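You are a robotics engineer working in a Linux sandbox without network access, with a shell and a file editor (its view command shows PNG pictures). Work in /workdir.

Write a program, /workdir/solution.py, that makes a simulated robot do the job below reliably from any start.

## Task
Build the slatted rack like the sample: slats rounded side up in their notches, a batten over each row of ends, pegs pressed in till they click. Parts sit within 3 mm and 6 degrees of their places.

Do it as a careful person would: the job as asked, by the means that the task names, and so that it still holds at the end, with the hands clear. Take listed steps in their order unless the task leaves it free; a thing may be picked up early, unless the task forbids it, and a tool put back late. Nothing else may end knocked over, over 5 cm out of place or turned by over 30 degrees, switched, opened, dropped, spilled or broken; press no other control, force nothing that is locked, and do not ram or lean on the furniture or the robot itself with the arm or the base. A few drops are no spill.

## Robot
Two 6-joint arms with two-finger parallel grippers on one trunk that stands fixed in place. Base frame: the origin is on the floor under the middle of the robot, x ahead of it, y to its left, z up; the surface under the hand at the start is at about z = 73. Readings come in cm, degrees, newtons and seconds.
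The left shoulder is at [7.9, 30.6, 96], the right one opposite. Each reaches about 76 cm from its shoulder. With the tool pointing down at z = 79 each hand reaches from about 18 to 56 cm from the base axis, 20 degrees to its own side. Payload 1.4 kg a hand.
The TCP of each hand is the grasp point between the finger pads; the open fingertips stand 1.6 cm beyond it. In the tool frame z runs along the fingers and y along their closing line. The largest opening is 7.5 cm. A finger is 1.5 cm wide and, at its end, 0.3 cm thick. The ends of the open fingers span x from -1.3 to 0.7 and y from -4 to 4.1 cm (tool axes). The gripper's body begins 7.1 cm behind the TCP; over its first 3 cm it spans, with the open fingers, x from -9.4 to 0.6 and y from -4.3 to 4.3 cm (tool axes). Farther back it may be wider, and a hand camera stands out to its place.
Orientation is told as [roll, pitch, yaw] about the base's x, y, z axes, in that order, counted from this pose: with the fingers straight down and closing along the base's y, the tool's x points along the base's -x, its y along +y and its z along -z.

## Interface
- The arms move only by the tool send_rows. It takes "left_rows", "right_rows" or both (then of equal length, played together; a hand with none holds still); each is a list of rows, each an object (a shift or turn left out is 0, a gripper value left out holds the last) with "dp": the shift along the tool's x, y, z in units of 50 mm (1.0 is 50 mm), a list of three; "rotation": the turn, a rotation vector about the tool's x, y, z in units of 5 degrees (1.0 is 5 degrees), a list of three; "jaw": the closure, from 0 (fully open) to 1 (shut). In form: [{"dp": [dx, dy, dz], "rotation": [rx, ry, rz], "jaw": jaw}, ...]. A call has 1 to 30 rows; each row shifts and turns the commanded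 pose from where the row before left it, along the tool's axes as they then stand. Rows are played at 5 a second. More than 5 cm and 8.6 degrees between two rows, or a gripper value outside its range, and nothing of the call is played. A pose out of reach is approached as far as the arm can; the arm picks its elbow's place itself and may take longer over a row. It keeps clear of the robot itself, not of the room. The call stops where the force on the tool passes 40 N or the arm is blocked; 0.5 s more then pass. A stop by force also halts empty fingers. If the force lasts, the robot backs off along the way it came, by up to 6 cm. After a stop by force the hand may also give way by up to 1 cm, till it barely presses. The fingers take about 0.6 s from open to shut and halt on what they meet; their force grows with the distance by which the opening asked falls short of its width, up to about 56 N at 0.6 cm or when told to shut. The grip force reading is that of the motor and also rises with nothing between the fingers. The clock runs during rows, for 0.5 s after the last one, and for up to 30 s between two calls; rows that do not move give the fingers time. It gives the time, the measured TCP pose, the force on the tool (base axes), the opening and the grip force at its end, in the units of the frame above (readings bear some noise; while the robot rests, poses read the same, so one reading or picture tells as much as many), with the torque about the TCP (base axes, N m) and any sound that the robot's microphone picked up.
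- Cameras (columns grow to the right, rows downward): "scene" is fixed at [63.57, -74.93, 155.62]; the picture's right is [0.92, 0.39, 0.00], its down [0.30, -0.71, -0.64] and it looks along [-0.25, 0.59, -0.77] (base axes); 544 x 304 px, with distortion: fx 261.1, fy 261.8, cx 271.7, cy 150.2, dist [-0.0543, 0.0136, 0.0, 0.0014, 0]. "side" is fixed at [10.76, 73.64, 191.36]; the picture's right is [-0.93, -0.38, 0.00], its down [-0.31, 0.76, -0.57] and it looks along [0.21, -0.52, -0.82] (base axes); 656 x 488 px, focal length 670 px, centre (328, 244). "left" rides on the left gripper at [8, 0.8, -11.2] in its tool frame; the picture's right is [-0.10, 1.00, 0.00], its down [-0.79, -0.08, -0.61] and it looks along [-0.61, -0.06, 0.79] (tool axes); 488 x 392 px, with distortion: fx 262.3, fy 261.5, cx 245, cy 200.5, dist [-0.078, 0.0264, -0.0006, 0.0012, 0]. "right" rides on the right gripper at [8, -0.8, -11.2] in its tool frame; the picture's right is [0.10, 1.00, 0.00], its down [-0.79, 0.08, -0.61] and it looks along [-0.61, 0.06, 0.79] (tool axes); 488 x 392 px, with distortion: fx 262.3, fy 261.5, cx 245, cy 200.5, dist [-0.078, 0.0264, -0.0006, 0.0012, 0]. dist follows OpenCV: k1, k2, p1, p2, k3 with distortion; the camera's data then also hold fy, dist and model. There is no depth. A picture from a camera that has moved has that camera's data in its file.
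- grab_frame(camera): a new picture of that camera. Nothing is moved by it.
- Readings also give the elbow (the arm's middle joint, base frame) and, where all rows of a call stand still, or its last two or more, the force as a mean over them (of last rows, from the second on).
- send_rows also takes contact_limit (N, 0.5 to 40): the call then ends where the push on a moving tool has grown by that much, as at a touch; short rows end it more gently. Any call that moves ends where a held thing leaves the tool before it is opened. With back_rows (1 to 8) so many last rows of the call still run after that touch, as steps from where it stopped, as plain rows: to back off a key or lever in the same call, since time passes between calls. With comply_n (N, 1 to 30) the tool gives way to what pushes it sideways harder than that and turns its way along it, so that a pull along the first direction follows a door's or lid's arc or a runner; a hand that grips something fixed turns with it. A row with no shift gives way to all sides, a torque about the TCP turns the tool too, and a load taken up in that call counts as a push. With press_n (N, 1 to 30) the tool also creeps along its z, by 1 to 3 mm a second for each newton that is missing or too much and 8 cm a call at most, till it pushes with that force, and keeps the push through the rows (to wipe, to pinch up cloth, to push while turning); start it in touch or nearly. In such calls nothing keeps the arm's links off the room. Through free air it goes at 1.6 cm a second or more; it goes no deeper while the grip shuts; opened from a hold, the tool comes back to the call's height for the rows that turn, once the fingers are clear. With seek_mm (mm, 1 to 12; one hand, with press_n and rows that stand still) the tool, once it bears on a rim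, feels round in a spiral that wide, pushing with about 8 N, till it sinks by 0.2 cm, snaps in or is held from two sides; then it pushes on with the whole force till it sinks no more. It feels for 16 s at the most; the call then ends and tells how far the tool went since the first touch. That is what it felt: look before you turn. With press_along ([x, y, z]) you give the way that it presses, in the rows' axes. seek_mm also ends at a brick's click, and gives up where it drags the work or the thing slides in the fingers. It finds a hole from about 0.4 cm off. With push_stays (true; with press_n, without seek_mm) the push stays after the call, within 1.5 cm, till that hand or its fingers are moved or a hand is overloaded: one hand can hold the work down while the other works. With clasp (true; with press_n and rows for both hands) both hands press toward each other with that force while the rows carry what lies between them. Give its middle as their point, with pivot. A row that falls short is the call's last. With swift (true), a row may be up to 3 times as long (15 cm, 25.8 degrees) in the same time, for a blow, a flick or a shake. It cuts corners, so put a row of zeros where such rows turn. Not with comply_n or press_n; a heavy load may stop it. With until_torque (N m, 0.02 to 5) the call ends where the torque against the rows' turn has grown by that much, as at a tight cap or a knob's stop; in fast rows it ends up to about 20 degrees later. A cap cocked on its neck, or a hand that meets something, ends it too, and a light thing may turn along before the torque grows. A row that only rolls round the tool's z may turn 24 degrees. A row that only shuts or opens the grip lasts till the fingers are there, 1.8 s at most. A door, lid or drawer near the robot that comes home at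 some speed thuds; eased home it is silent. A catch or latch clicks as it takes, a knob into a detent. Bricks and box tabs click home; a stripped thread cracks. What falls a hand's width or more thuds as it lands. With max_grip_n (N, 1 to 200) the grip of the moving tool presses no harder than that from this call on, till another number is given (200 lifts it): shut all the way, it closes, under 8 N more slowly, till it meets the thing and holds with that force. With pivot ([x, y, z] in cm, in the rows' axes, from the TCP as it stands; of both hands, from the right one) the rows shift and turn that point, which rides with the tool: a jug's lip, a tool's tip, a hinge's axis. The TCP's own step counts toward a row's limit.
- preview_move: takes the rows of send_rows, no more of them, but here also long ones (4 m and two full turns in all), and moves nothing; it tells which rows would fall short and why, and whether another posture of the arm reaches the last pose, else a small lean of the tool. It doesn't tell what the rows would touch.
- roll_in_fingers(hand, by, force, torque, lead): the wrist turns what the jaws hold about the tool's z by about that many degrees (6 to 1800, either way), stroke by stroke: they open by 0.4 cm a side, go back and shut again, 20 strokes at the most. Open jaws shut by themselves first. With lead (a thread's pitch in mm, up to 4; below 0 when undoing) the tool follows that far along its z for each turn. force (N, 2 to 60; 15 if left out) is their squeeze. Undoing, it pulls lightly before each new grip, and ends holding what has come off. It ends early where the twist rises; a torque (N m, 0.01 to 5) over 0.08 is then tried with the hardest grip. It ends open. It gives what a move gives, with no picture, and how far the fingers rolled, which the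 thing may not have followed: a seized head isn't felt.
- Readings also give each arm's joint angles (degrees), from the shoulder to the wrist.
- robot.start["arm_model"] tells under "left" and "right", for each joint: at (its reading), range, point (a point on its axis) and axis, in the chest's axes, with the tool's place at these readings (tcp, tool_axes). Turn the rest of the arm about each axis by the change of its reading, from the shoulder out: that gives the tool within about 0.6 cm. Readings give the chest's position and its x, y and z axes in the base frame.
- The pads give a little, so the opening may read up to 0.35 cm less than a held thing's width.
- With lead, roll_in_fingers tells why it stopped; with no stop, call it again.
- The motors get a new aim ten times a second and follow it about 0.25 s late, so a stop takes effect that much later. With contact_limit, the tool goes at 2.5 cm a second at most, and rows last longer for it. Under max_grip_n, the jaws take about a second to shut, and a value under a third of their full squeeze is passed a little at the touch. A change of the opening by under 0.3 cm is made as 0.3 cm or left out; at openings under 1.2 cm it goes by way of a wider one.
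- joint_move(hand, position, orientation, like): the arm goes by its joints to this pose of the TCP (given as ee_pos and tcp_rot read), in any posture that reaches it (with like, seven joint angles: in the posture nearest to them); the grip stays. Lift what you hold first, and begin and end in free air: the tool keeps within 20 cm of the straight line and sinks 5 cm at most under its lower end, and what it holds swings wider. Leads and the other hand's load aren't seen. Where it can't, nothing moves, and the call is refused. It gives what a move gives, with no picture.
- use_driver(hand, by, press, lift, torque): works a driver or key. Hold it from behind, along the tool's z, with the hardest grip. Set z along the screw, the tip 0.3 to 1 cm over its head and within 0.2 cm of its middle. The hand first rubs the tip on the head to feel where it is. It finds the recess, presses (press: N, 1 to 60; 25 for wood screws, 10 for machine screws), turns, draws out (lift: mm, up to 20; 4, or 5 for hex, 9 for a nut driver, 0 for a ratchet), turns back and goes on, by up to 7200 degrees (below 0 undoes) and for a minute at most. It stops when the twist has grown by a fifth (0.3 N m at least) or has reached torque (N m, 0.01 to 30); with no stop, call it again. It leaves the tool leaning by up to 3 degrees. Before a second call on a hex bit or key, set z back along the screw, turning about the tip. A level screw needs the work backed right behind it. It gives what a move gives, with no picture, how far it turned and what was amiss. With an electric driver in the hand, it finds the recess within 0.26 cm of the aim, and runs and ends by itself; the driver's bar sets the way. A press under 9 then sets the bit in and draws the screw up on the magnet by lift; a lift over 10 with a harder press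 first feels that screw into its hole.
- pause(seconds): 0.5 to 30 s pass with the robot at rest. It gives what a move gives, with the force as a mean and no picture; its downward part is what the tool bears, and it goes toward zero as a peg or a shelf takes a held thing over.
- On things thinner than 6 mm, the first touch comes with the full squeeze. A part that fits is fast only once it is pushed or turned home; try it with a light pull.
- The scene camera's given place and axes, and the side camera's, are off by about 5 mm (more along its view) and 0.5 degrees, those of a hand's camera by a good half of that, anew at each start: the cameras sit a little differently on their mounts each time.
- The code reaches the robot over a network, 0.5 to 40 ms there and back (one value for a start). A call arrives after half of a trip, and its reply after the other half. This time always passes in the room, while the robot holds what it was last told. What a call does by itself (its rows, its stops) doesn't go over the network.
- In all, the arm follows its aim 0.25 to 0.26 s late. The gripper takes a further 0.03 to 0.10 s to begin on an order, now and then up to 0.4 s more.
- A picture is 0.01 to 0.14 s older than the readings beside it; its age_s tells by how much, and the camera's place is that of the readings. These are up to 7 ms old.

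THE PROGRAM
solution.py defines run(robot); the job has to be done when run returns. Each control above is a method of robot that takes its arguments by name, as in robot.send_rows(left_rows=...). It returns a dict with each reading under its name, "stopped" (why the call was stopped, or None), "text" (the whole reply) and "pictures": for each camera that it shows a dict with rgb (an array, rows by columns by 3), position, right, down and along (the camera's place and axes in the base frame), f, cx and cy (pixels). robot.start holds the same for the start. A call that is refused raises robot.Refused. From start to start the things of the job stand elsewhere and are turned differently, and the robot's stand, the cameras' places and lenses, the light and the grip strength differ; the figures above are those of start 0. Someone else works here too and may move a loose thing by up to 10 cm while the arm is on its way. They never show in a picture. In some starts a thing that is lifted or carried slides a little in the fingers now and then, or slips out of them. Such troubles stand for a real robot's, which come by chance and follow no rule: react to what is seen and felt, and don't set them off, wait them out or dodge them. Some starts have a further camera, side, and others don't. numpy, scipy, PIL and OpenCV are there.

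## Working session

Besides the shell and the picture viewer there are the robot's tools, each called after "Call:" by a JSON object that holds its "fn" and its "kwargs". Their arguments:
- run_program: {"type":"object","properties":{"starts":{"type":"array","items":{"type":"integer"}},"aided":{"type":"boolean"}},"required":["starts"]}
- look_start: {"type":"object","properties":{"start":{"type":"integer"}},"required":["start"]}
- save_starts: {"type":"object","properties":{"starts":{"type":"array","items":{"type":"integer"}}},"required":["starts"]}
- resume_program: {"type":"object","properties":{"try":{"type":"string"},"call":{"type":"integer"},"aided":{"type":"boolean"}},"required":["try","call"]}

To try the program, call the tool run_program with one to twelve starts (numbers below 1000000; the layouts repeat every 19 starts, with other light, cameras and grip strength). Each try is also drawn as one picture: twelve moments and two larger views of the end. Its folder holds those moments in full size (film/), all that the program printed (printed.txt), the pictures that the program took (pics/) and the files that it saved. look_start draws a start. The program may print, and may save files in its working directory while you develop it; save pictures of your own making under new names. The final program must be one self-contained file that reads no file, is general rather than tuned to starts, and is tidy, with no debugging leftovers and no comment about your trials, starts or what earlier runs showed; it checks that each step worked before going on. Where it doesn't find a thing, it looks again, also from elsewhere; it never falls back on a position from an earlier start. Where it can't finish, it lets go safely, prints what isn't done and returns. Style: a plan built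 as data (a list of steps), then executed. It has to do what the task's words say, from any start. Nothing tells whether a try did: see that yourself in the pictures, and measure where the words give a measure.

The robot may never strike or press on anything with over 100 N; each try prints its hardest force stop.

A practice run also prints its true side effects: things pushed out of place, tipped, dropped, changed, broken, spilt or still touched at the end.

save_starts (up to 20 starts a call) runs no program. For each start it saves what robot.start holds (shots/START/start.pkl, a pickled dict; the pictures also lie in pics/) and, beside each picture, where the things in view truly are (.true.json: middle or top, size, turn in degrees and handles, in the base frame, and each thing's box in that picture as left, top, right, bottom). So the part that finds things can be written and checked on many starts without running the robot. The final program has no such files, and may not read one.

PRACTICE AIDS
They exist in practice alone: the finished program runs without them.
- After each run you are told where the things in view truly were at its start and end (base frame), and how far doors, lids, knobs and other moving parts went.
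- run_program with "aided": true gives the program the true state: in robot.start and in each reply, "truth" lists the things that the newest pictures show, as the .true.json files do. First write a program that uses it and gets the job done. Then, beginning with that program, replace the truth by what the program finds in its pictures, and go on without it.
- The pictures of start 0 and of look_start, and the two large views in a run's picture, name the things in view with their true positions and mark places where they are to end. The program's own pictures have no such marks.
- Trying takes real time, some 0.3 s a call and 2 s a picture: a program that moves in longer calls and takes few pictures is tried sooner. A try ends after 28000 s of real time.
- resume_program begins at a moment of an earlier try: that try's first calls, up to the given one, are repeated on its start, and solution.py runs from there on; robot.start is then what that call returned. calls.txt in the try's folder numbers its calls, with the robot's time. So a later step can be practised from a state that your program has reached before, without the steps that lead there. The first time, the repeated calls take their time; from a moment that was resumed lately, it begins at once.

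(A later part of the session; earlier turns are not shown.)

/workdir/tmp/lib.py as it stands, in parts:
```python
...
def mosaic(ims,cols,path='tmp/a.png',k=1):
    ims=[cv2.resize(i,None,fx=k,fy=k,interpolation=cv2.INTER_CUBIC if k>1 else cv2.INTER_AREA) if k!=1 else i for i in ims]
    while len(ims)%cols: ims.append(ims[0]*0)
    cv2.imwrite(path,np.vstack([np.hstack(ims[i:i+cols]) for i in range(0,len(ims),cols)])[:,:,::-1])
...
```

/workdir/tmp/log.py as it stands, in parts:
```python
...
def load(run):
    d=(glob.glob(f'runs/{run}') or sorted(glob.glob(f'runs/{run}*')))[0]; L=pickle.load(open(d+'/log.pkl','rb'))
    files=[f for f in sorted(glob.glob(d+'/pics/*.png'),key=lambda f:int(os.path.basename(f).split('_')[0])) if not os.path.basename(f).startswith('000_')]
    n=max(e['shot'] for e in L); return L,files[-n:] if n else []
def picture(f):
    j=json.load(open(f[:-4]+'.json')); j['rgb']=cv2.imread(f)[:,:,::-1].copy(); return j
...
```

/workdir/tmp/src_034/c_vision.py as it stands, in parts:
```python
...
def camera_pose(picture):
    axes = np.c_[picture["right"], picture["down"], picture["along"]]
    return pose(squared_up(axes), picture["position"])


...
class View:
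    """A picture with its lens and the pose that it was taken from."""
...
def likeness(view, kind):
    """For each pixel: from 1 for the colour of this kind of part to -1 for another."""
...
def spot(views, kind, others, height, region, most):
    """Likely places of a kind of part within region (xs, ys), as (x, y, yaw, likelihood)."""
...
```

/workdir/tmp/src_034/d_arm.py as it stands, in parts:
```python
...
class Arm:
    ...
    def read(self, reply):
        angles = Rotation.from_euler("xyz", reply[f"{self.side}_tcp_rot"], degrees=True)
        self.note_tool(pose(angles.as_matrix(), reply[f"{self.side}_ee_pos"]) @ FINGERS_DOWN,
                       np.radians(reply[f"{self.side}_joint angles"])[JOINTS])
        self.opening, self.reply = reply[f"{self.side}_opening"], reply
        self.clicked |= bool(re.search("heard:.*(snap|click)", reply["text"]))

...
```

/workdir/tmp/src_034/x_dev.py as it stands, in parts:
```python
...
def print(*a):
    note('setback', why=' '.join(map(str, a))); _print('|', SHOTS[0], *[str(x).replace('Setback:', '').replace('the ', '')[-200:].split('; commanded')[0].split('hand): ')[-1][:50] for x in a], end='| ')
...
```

```bash
cd /workdir && python tmp/log.py 034_start22 list 41 47 | cut -c1-220; python tmp/log.py 034_start22 show 45 46 47 k=2 cols=2
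```

```text
41 fit pale slat 0.98 d[ 0.39 -0.22 -0.09 -0.12  0.32 -0.27] at [54.11 16.84 72.89]
41 send left 3 t180.3 [49.29 16.74 76.99] o2.59 F[-2.0, 0.7, 2.2] ["left joints allow a turn about the tool's z of: [130.0, -100.0]"]
41 reach left miss[-0.17 -0.01 -0.08] want[ 0.12  3.8  -0.41 -3.47  0.3  -0.05] lack[-0.19  0.04 -0.21 -0.08  0.06  0.07] 
42 fit pale slat 0.98 d[-0.01 -0.    0.06  0.01  0.09 -0.02] at [54.1  16.84 72.95]
42 send left 8 t182.6 [49.68 16.73 75.41] o2.59 F[-1.4, -0.3, 0.5] ["left joints allow a turn about the tool's z of: [130.0, -100.0]"]
42 reach left miss[ 0.23 -0.03  0.18] want[-0.14  2.94 -0.01 -3.07  0.17  0.06] lack[ 0.1   0.12  0.09  0.31 -0.21 -0.09] 
42 send left 3 t183.7 [49.1  16.8  74.97] o2.59 F[-1.5, 0.5, 0.5] ["left joints allow a turn about the tool's z of: [130.0, -100.0]"]
42 reach left miss[-0.35  0.05 -0.26] want[ 0.1   0.12  0.09  0.31 -0.21 -0.09] lack[ 0.08 -0.02 -0.59  0.2   0.24  0.09] 
42 send left 5 t185.2 [49.13 16.83 75.04] o2.59 F[-0.8, 0.3, -0.9] ["left joints allow a turn about the tool's z of: [130.0, -100.0]"]
42 reach left miss[-0.32  0.08 -0.19] want[ 0.08 -0.02 -0.59  0.2   0.24  0.09] lack[ 0.1  -0.   -0.35 -0.22  0.07 -0.09] 
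42 send left 2 t186.2 [49.83 16.66 75.47] o2.59 F[1.0, -0.1, -0.5] ["left joints allow a turn about the tool's z of: [130.0, -100.0]"]
42 reach left miss[ 0.38 -0.1   0.24] want[ 0.1  -0.   -0.35 -0.22  0.07 -0.09] lack[ 0.16 -0.02  0.54  0.06  0.02  0.14] 
42 send left 4 t187.5 [49.58 16.72 74.71] o2.59 F[0.6, 0.2, 0.9] ["left joints allow a turn about the tool's z of: [130.0, -100.0]"]
42 reach left miss[ 0.13 -0.04 -0.02] want[ 0.16  0.76  0.62 -0.8   0.02  0.14] lack[-0.06 -0.22  0.36 -0.11 -0.07 -0.14] touch
42 send left 3 t188.8 [49.57 16.71 74.71] o1.17 F[1.0, -0.1, 1.8] ["left joints allow a turn about the tool's z of: [130.0, -100.0]"]
42 send left 9 t191.2 [49.42 16.8  78.81] o1.17 F[-1.0, 1.2, -0.8] ["left joints allow a turn about the tool's z of: [130.0, -100.0]"]
42 reach left miss[-0.15  0.09 -0.39] want[-0.07 -6.56 -1.48  8.05 -0.   -0.  ] lack[ 0.06 -0.59  0.23 -0.38 -0.05 -0.01] 
43 fit pale slat 0.91 d[-0.05  0.01  0.03  0.01  0.24  0.04] at [53.82 16.89 77.06]
43 send left 24 t196.8 [47.97 -7.86 79.94] o1.17 F[-3.3, 4.1, 0.0] ["left joints allow a turn about the tool's z of: [160.0, -80.0]"]
43 reach left miss[-0.18  0.03  0.08] want[ 27.32  23.4  -45.97  25.36  14.23  22.28] lack[-0.12  0.44 -0.57  0.    0.38 -0.19] 
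44 fit frame 0.82 d[-0.08 -0.13  0.18 -0.1   0.16  0.41] at [52.3  -4.71 73.17]
44 fit pale slat 0.38 d[-0.01  0.   -0.   -0.    0.05  0.01] at [52.5  -7.92 78.5 ]
44 fit pale slat 0.15 d[-0.02  0.    0.01 -0.02  0.03  0.03] at [52.49 -7.92 78.51]
44 fit pale slat 0.87 d[-0.04 -0.11 -0.08  0.05 -2.42 -0.79] at [52.37 -8.04 78.01]
44 steer miss=[[-0.34, 0.23, 1.49], [-0.31, -0.18, 0.29]]
44 send left 8 t199.4 [48.11 -8.12 78.8 ] o1.17 F[0.6, -0.5, 0.8] ["left joints allow a turn about the tool's z of: [160.0, -80.0]"]
44 reach left miss[-0.01 -0.12  0.03] want[ 0.79  0.05  4.06 -6.22  3.51  0.68] lack[-0.21 -0.17  0.42 -0.26  0.01 -0.02] 
44 send left 6 t201.1 [48.32 -8.06 78.85] o1.17 F[1.4, -2.3, -0.8] ["left joints allow a turn about the tool's z of: [160.0, -80.0]"]
44 reach left miss[ 0.2  -0.07  0.08] want[-0.21 -0.17  0.42 -0.26  0.01 -0.02] lack[ 0.13 -0.09  0.16  0.39 -0.27  0.22] 
44 send left 2 t202.1 [48.06 -7.9  78.57] o1.17 F[2.7, -2.5, -0.5] ["left joints allow a turn about the tool's z of: [160.0, -80.0]"]
44 reach left miss[-0.07  0.09 -0.2 ] want[ 0.13 -0.09  0.16  0.39 -0.27  0.22] lack[-0.06 -0.02 -0.43  0.34 -0.1   0.13] 
44 send left 2 t203.0 [48.08 -7.95 78.72] o1.17 F[-0.9, 2.3, -0.4] ["left joints allow a turn about the tool's z of: [160.0, -80.0]"]
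44 reach left miss[-0.05  0.05 -0.05] want[-0.06 -0.02 -0.43  0.34 -0.1   0.13] lack[-0.02 -0.07  0.1  -0.29 -0.11 -0.31] 
45 fit frame 0.82 d[ 0.07  0.06  0.06 -0.07 -0.01  0.17] at [52.37 -4.65 73.23]
45 fit pale slat 0.90 d[-0.    0.   -0.    0.    0.02 -0.01] at [52.6  -7.98 77.06]
45 steer miss=[[-0.18, 0.0, -0.1], [-0.17, 0.03, -0.15]]
45 send left 30 t209.8 [47.59 -7.88 77.38] o1.17 F[-2.9, 2.1, 0.6] ["left joints allow a turn about the tool's z of: [160.0, -80.0]"]
45 send left 5 t211.3 [48.02 -7.9  77.23] o1.17 F[-2.2, 1.8, 0.2] ["left joints allow a turn about the tool's z of: [160.0, -80.0]"]
45 reach left miss[0.1  0.04 0.19] want[-0.7   3.3  -3.74  2.94 -2.61  0.52] lack[ 0.26  0.28 -0.15  0.12  0.11  0.05] touch
46 fit frame 0.82 d[-0.03 -0.01 -0.06  0.09  0.07 -0.07] at [52.33 -4.65 73.17]
46 fit pale slat 1.00 d[-0.02 -0.   -0.01  0.    0.01 -0.  ] at [52.42 -7.97 75.31]
46 peck miss=[[0.09, 0.02, 0.39], [0.09, 0.06, 0.39]]
46 send left 3 t212.7 [48.18 -8.   77.32] o1.78 F[-1.4, 0.2, 0.4] ["left joints allow a turn about the tool's z of: [160.0, -80.0]"]
46 send left 9 t215.1 [48.17 -8.01 81.7 ] o1.78 F[-0.8, 0.4, -1.4] ["left joints allow a turn about the tool's z of: [160.0, -80.0]"]
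46 reach left miss[-0.02 -0.01 -0.12] want[ 0.08 -3.81 -3.27  7.09 -0.   -0.  ] lack[ 0.09 -0.27  0.32 -0.22  0.11  0.17] touch
47 fit frame 0.78 d[ 0.   -0.07  0.07 -0.08 -0.1  -0.13] at [52.34 -4.72 73.24]
47 fit pale slat 0.93 d[ 0.3   0.11  0.75  0.17 -3.61  0.37] at [52.63 -7.96 75.75]
47 built name=slat 4 from the right score=0.93 known=True
47 seated miss=[[0.32, 0.05, 0.16], [0.28, 0.17, 1.33]]
47 setback why=Setback: the slat 4 from the right does not lie in its notches
47 send left 24 t222.7 [29.01 35.99 99.25] o1.78 F[1.8, 0.3, 1.7] ["left joints allow a turn about the tool's z of: [100.0, -140.0]"]
47 reach left miss[ 0.01 -0.01  0.25] want[-60.01 -60.93  50.72  29.71 -27.15 -54.58] lack[-0.06  0.53  0.1  -0.   -0.22 -0.05] 
47 send right 2 t223.7 [ 29.08 -36.06  98.89] o1.78 F[1.6, 0.2, 1.6] ["right joints allow a turn about the tool's z of: [140.0, -100.0]"]
47 reach right miss[ 0.08 -0.06 -0.11] want[ 0.01  0.13  0.46  0.12 -0.38 -0.34] lack[ 0.21 -0.49  0.19 -0.03  0.02  0.1 ] 
47 send left 2 t224.7 [29.03 36.04 98.92] o1.78 F[0.6, 0.0, -0.1] ["left joints allow a turn about the tool's z of: [100.0, -140.0]"]
47 reach left miss[ 0.04  0.04 -0.08] want[-0.06  0.53  0.1  -0.   -0.22 -0.05] lack[ 0.39 -0.22  0.03  0.05  0.29  0.03] 
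47 send right 3 t225.8 [ 26.78 -42.04  95.02] o0.0 F[-0.1, 0.7, 0.8] ["right joints allow a turn about the tool's z of: [150.0, -100.0]"]
47 reach right miss[-0.22 -0.04  0.02] want[-13.58   5.1    4.37  -4.87   0.99  -3.8 ] lack[ 0.31  0.39 -0.35 -0.03 -0.16  0.2 ] 
```

View /workdir/tmp/a.png

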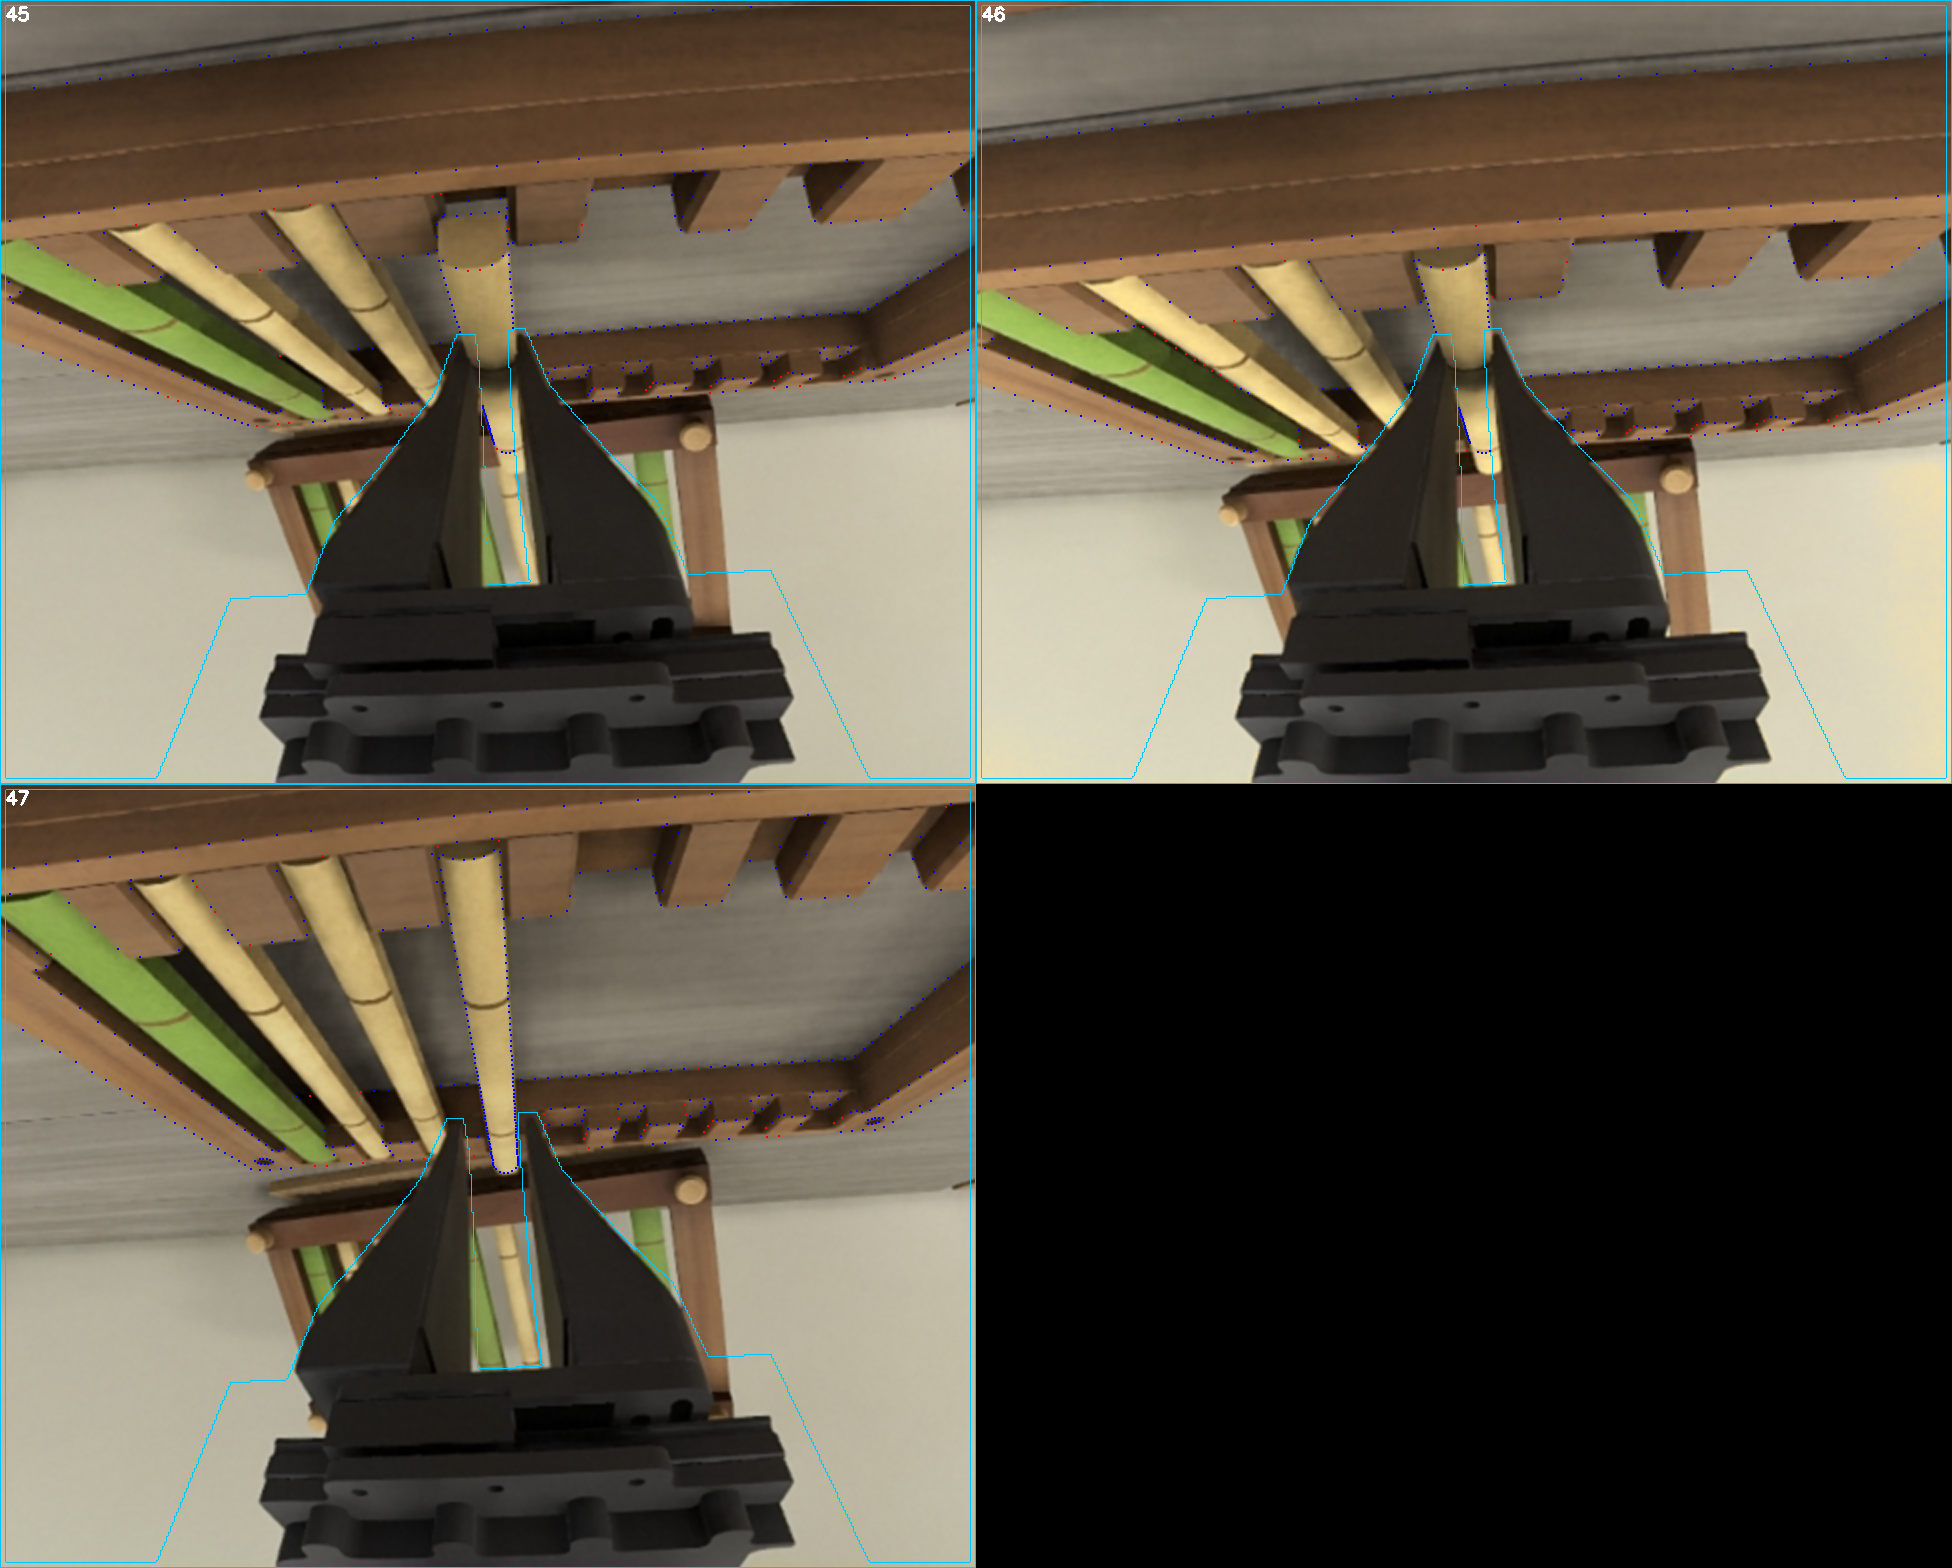

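```bash
cd /workdir && for r in 13 19; do echo == $r; python tmp/log.py 034_start$r list 0 36 fit | grep -E "frame|fingert" | cut -c1-140 | head -60; done
```

```text
== 13
10 fit frame 0.72 d[ 1.6  -0.19 -1.58 -0.01  2.03 -1.43] at [56.1  -5.69 71.42]
10 fit frame 0.71 d[ 2.56 -0.54 -1.71 -0.09  1.97 -1.43] at [56.06 -6.04 71.29]
10 fit frame 0.14 d[ 0.98 -0.55 -1.56 -2.93  5.4  -3.95] at [53.98 -0.55 71.44]
11 fit frame 0.66 d[ 0.08  0.14  0.05 -0.24  0.74 -0.06] at [56.92 -5.43 72.26]
11 fit fingertips 0.86 d[-0.2  -0.13  0.29 -0.05 -0.05  0.13] at [ 45.43 -13.52  85.04]
12 fit frame 0.76 d[ 0.06  0.22 -0.    0.28  0.41  0.05] at [57.25 -5.13 72.73]
12 fit fingertips 0.77 d[-0.13 -0.06  0.15 -0.03 -0.    0.14] at [ 47.34 -19.38  82.55]
13 fit frame 0.63 d[-0.12  0.15  0.    0.36  0.34  0.06] at [56.73 -5.1  72.65]
13 fit fingertips 0.88 d[-0.02  0.   -0.01 -0.03 -0.14  0.1 ] at [ 48.86 -21.25  85.55]
14 fit frame 0.65 d[ 0.12 -0.2   0.02 -0.28 -0.1  -0.07] at [57.02 -5.44 72.71]
14 fit fingertips 0.91 d[ 0.03  0.   -0.03  0.   -0.11  0.04] at [ 47.8  -25.22  88.87]
15 fit frame 0.08 d[ 0.66  0.57 -0.29  0.97 -0.1  -1.58] at [57.46 -4.69 72.46]
15 fit frame 0.09 d[ 0.09 -0.28 -0.02  1.18  6.28 -1.86] at [54.09 -1.28 72.72]
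15 fit fingertips 0.97 d[ 0.21  0.02  0.4   0.21  0.06 -0.13] at [44.85  2.88 85.37]
16 fit frame 0.15 d[-0.13  0.95  0.07  3.04 -0.32  3.82] at [56.68 -4.3  72.82]
16 fit fingertips 0.84 d[0.01 0.   0.05 0.07 0.12 0.01] at [46.74  8.86 82.6 ]
17 fit frame 0.10 d[-1.85  1.32  0.03  7.44  6.88 -1.  ] at [54.95 -3.92 72.78]
17 fit fingertips 0.94 d[-0.   -0.    0.02  0.06  0.02 -0.07] at [48.7  10.93 85.61]
18 fit frame 0.15 d[-1.11  1.58  0.79 -0.   -8.17  1.56] at [55.7  -3.67 73.53]
18 fit frame 0.72 d[ 0.64 -0.6  -1.85  2.54  3.2  -1.16] at [55.14 -4.1  70.89]
18 fit fingertips 0.86 d[-0.   -0.    0.02  0.1  -0.01 -0.07] at [47.76 14.81 88.61]
28 fit frame 0.56 d[-0.28 -0.53 -0.74 -1.08  0.63  0.27] at [56.51 -5.84 71.89]
28 fit frame 0.69 d[-0.09 -0.3  -0.57 -0.81  0.58  0.16] at [56.71 -5.61 72.06]
28 fit frame 0.61 d[-0.02 -0.22 -0.28 -0.82  0.02 -0.3 ] at [56.78 -5.53 72.35]
28 fit frame 0.72 d[ 0.03 -0.11  0.12 -0.02  0.03  0.01] at [56.83 -5.42 72.74]
28 fit frame 0.63 d[-0.13 -0.    0.11  0.31  0.21  0.11] at [56.67 -5.32 72.73]
28 fit frame 0.71 d[-0.76 -0.43 -0.46  0.08  1.64 -0.43] at [56.03 -5.74 72.16]
28 fit frame 0.69 d[-0.65 -0.18 -0.18  0.31  1.03  0.24] at [56.15 -5.49 72.44]
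28 fit frame 0.62 d[-0.23 -0.01 -0.31  0.57  0.78  0.34] at [56.57 -5.32 72.31]
28 fit frame 0.66 d[-0.1   0.08 -0.2   0.4   1.01 -0.01] at [56.7  -5.24 72.42]
28 fit frame 0.76 d[-0.03 -0.05 -0.13  0.45  0.96  0.08] at [56.77 -5.37 72.49]
29 fit frame 0.65 d[ 0.02 -0.01  0.08  0.27  0.37 -0.2 ] at [56.8  -5.7  72.88]
29 fit fingertips 0.86 d[-0.1  -0.21 -0.14  0.1  -0.1  -0.  ] at [ 44.69 -13.94  85.9 ]
30 fit frame 0.76 d[ 0.04  0.27 -0.13  0.62  0.14  0.15] at [57.05 -5.5  72.54]
30 fit fingertips 0.75 d[-0.09 -0.03  0.08 -0.05 -0.18  0.06] at [ 46.97 -19.78  82.55]
31 fit frame 0.64 d[-0.3   0.51  0.3   1.61  0.72 -0.02] at [56.73 -5.22 72.99]
31 fit fingertips 0.91 d[-0.08 -0.02  0.02 -0.07 -0.3   0.11] at [ 48.94 -21.83  85.64]
32 fit frame 0.64 d[-0.01  0.13  0.28  0.81  0.03 -0.08] at [56.97 -5.59 73.01]
32 fit fingertips 0.89 d[-0.02 -0.02 -0.02 -0.05 -0.27  0.08] at [ 47.88 -25.73  88.6 ]
33 fit frame 0.77 d[-0.13  0.08 -0.01  0.17  0.18  0.06] at [56.75 -5.74 72.48]
33 fit fingertips 0.63 d[-0.08  0.54  0.09 -0.17 -0.18 -0.01] at [45.18  2.32 85.61]
34 fit frame 0.78 d[ 0.13 -0.09 -0.13 -0.46  0.33  0.13] at [56.97 -5.92 72.45]
34 fit fingertips 0.83 d[-0.05  0.41  0.09 -0.07 -0.27  0.03] at [46.84  8.55 82.32]
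35 fit frame 0.72 d[ 0.07 -0.45  0.32 -1.29  0.46  0.07] at [56.94 -6.37 72.87]
35 fit fingertips 0.93 d[-0.05  0.26  0.02 -0.11 -0.24  0.03] at [49.05 10.21 85.6 ]
36 fit frame 0.70 d[ 0.21 -0.12  0.19 -0.54  0.04  0.33] at [57.05 -6.05 72.71]
36 fit fingertips 1.00 d[ 0.03  0.06 -0.   -0.08 -0.19  0.  ] at [47.74 14.22 88.16]
36 fit frame 0.55 d[-0.09 -0.08 -0.08 -0.3   0.34 -0.02] at [56.68 -6.1  72.36]
36 fit frame 0.70 d[-0.01  0.07 -0.1  -0.12  0.38  0.02] at [56.76 -5.96 72.34]
36 fit frame 0.62 d[ 0.04 -0.09 -0.2  -0.31 -0.   -0.25] at [56.8  -6.12 72.24]
36 fit frame 0.72 d[ 0.11  0.02  0.06  0.36  0.24 -0.12] at [56.88 -6.01 72.5 ]
36 fit frame 0.65 d[-0.09  0.07  0.05  0.59  0.47 -0.13] at [56.68 -5.96 72.49]
36 fit frame 0.69 d[-0.17 -0.03 -0.12  0.12  0.46 -0.1 ] at [56.6  -6.05 72.32]
36 fit frame 0.78 d[-0.12 -0.01 -0.05  0.12  0.11  0.13] at [56.65 -6.04 72.38]
36 fit frame 0.67 d[ 0.11 -0.02 -0.17  0.1  -0.08  0.18] at [56.88 -6.05 72.26]
36 fit frame 0.65 d[ 0.02 -0.03 -0.03 -0.11  0.25  0.08] at [56.79 -6.06 72.4 ]
36 fit frame 0.73 d[-0.04 -0.04  0.11 -0.1   0.37  0.13] at [56.73 -6.07 72.54]
== 19
10 fit frame 0.63 d[ 0.83 -0.41 -1.05 -2.13  1.38 -2.13] at [49.87 -7.82 71.95]
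10 fit frame 0.12 d[-0.12 -0.5   1.77  1.38 -4.86  1.45] at [ 42.41 -10.5   74.77]
10 fit frame 0.44 d[ 0.79 -0.45 -1.06 -0.18  2.88 -0.24] at [48.79 -6.45 71.94]
10 fit frame 0.41 d[ 1.79 -0.53 -1.35 -0.1   2.99  0.02] at [48.79 -7.03 71.65]
11 fit frame 0.59 d[-0.13  0.1  -0.05  0.36 -0.02  0.08] at [50.84 -6.36 72.94]
11 fit fingertips 0.95 d[ 0.28 -0.32 -0.18  0.08 -0.08  0.03] at [ 38.91 -14.71  86.13]
12 fit frame 0.69 d[-0.24  0.33  0.11  1.07  0.89  0.28] at [51.19 -6.24 72.71]
12 fit fingertips 0.80 d[-0.01 -0.01  0.04  0.14 -0.07 -0.05] at [ 41.14 -20.69  82.35]
13 fit frame 0.66 d[-0.18  0.12 -0.09  0.17  0.18  0.14] at [50.87 -5.98 72.79]
13 fit fingertips 0.93 d[ 0.01 -0.   -0.01 -0.01 -0.02  0.03] at [ 42.67 -22.13  85.58]
14 fit frame 0.64 d[ 0.11 -0.21 -0.11 -0.26 -0.23 -0.03] at [51.22 -6.25 72.79]
14 fit fingertips 0.88 d[ 0.03 -0.01 -0.03  0.09 -0.06 -0.01] at [ 41.95 -26.15  88.77]
15 fit frame 0.12 d[ 0.01  0.39 -1.34 -1.13  2.64  1.16] at [50.91 -5.6  71.56]
15 fit frame 0.18 d[ 1.06 -0.4  -1.02 -0.72  3.26 -0.93] at [49.56 -2.9  71.88]
15 fit fingertips 0.92 d[-0.17  0.44  0.07  0.06  0.03 -0.09] at [39.28  2.3  85.89]
16 fit frame 0.09 d[ 2.89 -0.45 -1.46  1.59 -5.24 -0.72] at [53.83 -6.32 71.44]
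16 fit fingertips 0.87 d[-0.02  0.01  0.02  0.12 -0.04 -0.1 ] at [40.73  8.07 82.96]
17 fit frame 0.71 d[-1.69 -0.8  -0.83 -0.22  2.46 -3.15] at [49.26 -6.88 72.07]
17 fit fingertips 0.88 d[-0.02  0.01  0.    0.1  -0.01  0.  ] at [42.82  9.91 85.69]
18 fit frame 0.62 d[ 0.04  0.09  0.04 -0.03  0.51 -0.08] at [51.16 -6.2  72.87]
18 fit fingertips 0.47 d[ 0.38 -0.02  0.48  0.11  0.06 -0.08] at [41.77 13.95 88.07]
28 fit frame 0.52 d[-0.38 -0.36 -0.58 -0.55  0.57 -0.03] at [50.92 -6.93 72.32]
28 fit frame 0.65 d[-0.23 -0.36 -0.45 -0.58  0.36 -0.03] at [51.08 -6.92 72.45]
28 fit frame 0.25 d[-0.07 -0.36 -0.51 -0.77 -0.67 -0.26] at [51.23 -6.91 72.39]
28 fit frame 0.60 d[ 0.   -0.05  0.04  0.25  0.09  0.02] at [51.29 -6.6  72.94]
28 fit frame 0.60 d[ 0.29 -0.1   0.04  0.24  0.09  1.9 ] at [51.29 -6.6  72.94]
28 fit frame 0.70 d[-0.1   0.27  0.1   0.65  0.31  0.01] at [51.19 -6.28 73.  ]
28 fit frame 0.47 d[-0.79  0.35 -0.86  0.57  0.77 -0.5 ] at [50.49 -6.23 72.04]
28 fit frame 0.73 d[-0.42  0.29 -0.8   0.23  0.08  0.41] at [50.87 -6.28 72.1 ]
28 fit frame 0.76 d[-0.26  0.39 -0.65  0.73  0.6   0.01] at [51.02 -6.17 72.25]
28 fit frame 0.52 d[-0.13  0.06 -0.06  0.1   0.32 -0.02] at [51.15 -6.49 72.84]
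28 fit frame 0.52 d[ 0.15  0.   -0.05  0.1   0.32 -1.13] at [51.15 -6.49 72.84]
28 fit frame 0.52 d[-0.15 -0.5  -0.14 -0.25  0.19 -0.02] at [51.16 -7.05 72.76]
29 fit frame 0.61 d[ 0.11 -0.04  0.    0.42  0.85 -0.1 ] at [50.86 -6.4  72.74]
29 fit fingertips 0.93 d[ 0.01 -0.05 -0.06  0.06 -0.05  0.03] at [ 38.72 -14.57  85.79]
30 fit frame 0.70 d[ 0.02  0.24 -0.04  0.44 -0.04  0.21] at [50.79 -6.06 72.91]
30 fit fingertips 0.75 d[-0.01 -0.09 -0.05  0.15 -0.1  -0.07] at [ 40.87 -20.35  83.05]
31 fit frame 0.66 d[-0.13  0.31  0.35  1.6   0.31 -0.1 ] at [50.68 -6.03 73.04]
31 fit fingertips 0.72 d[-0.    0.01 -0.03  0.1  -0.18 -0.05] at [ 42.77 -22.55  85.57]
32 fit frame 0.67 d[ 0.09 -0.04  0.2   0.67 -0.1  -0.2 ] at [50.88 -6.38 72.93]
32 fit fingertips 0.92 d[ 0.05  0.01 -0.04  0.1  -0.18 -0.09] at [ 41.64 -26.46  88.82]
33 fit frame 0.52 d[-0.13  0.12  0.01 -0.    0.31  0.04] at [50.65 -6.24 72.69]
33 fit fingertips 0.90 d[-0.02  0.63  0.02 -0.01 -0.24 -0.07] at [38.71  2.68 85.86]
34 fit frame 0.64 d[ 0.23 -0.26  0.18 -0.78  0.1  -0.03] at [51.   -6.58 72.9 ]
34 fit fingertips 0.64 d[-0.01  0.52  0.03 -0.06 -0.19 -0.1 ] at [41.16  8.15 82.71]
35 fit frame 0.65 d[-0.16 -0.27  0.28 -1.2   0.77  0.07] at [50.61 -6.77 72.93]
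35 fit fingertips 0.85 d[ 0.01  0.07 -0.03  0.03 -0.26 -0.01] at [42.7   9.65 85.56]
36 fit frame 0.61 d[ 0.12  0.03  0.11 -0.27  0.27  0.12] at [50.76 -6.37 72.85]
36 fit fingertips 0.47 d[ 0.51  0.05  0.55  0.23  0.06 -0.16] at [41.31 13.8  87.9 ]
36 fit frame 0.52 d[-0.07  0.   -0.22 -0.13  0.36 -0.2 ] at [50.57 -6.4  72.52]
36 fit frame 0.64 d[-0.02  0.09 -0.17 -0.12  0.34 -0.  ] at [50.62 -6.31 72.57]
36 fit frame 0.28 d[ 0.   -0.1  -0.41 -0.38 -0.12 -0.15] at [50.65 -6.49 72.33]
36 fit frame 0.60 d[ 0.07 -0.03 -0.03  0.38  0.24  0.03] at [50.72 -6.42 72.71]
36 fit frame 0.60 d[ 0.21  0.08 -0.02  0.37  0.26  2.19] at [50.71 -6.42 72.71]
36 fit frame 0.71 d[-0.01  0.15  0.08  0.72  0.36 -0.02] at [50.62 -6.25 72.81]
36 fit frame 0.70 d[-0.41 -0.08 -0.56  0.28  0.76 -0.45] at [50.24 -6.5  72.18]
36 fit frame 0.75 d[-0.18 -0.06 -0.18 -0.2   0.18  0.33] at [50.47 -6.46 72.56]
36 fit frame 0.82 d[ 0.03 -0.14 -0.27  0.21  0.51 -0.06] at [50.68 -6.54 72.46]
36 fit frame 0.52 d[ 0.05  0.01 -0.07  0.16  0.18  0.04] at [50.69 -6.38 72.67]
36 fit frame 0.52 d[ 0.19  0.11 -0.07  0.16  0.18 -0.79] at [50.69 -6.38 72.67]
```

```bash
cd /workdir && cat > tmp/t1.py <<'EOF'
exec(open('/workdir/tmp/log.py').read().split("if __name__")[0])
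ims=[]
for run,ns in (('034_start13',(3,4,9,15)),('034_start19',(3,4,9,15))):
    L,files=load(run)
    for n in ns:
        p=picture(files[n-1]); v=View(p,camera_pose(p))
        lk=likeness(v,'frame')
        print(run,n,spot([v],'frame',[],75.5,((30,75),(-30,30)),1))
        ims+=[p['rgb'],np.dstack([((lk+1)*127).astype(np.uint8)]*3)]
mosaic(ims,4)
EOF
python tmp/t1.py
```

```text
034_start13 3 []
034_start13 4 [(np.float64(55.5), np.float64(-5.0), 0, np.float32(0.532312))]
034_start13 9 [(np.float64(54.0), np.float64(-3.5), 0, np.float32(0.38276297))]
034_start13 15 [(np.float64(55.0), np.float64(-2.5), 0, np.float32(0.38340247))]
034_start19 3 []
034_start19 4 [(np.float64(50.0), np.float64(-7.5), 3, np.float32(0.46020165))]
034_start19 9 [(np.float64(49.0), np.float64(-6.5), 0, np.float32(0.5742312))]
034_start19 15 [(np.float64(49.0), np.float64(-7.0), 0, np.float32(0.40951595))]
```

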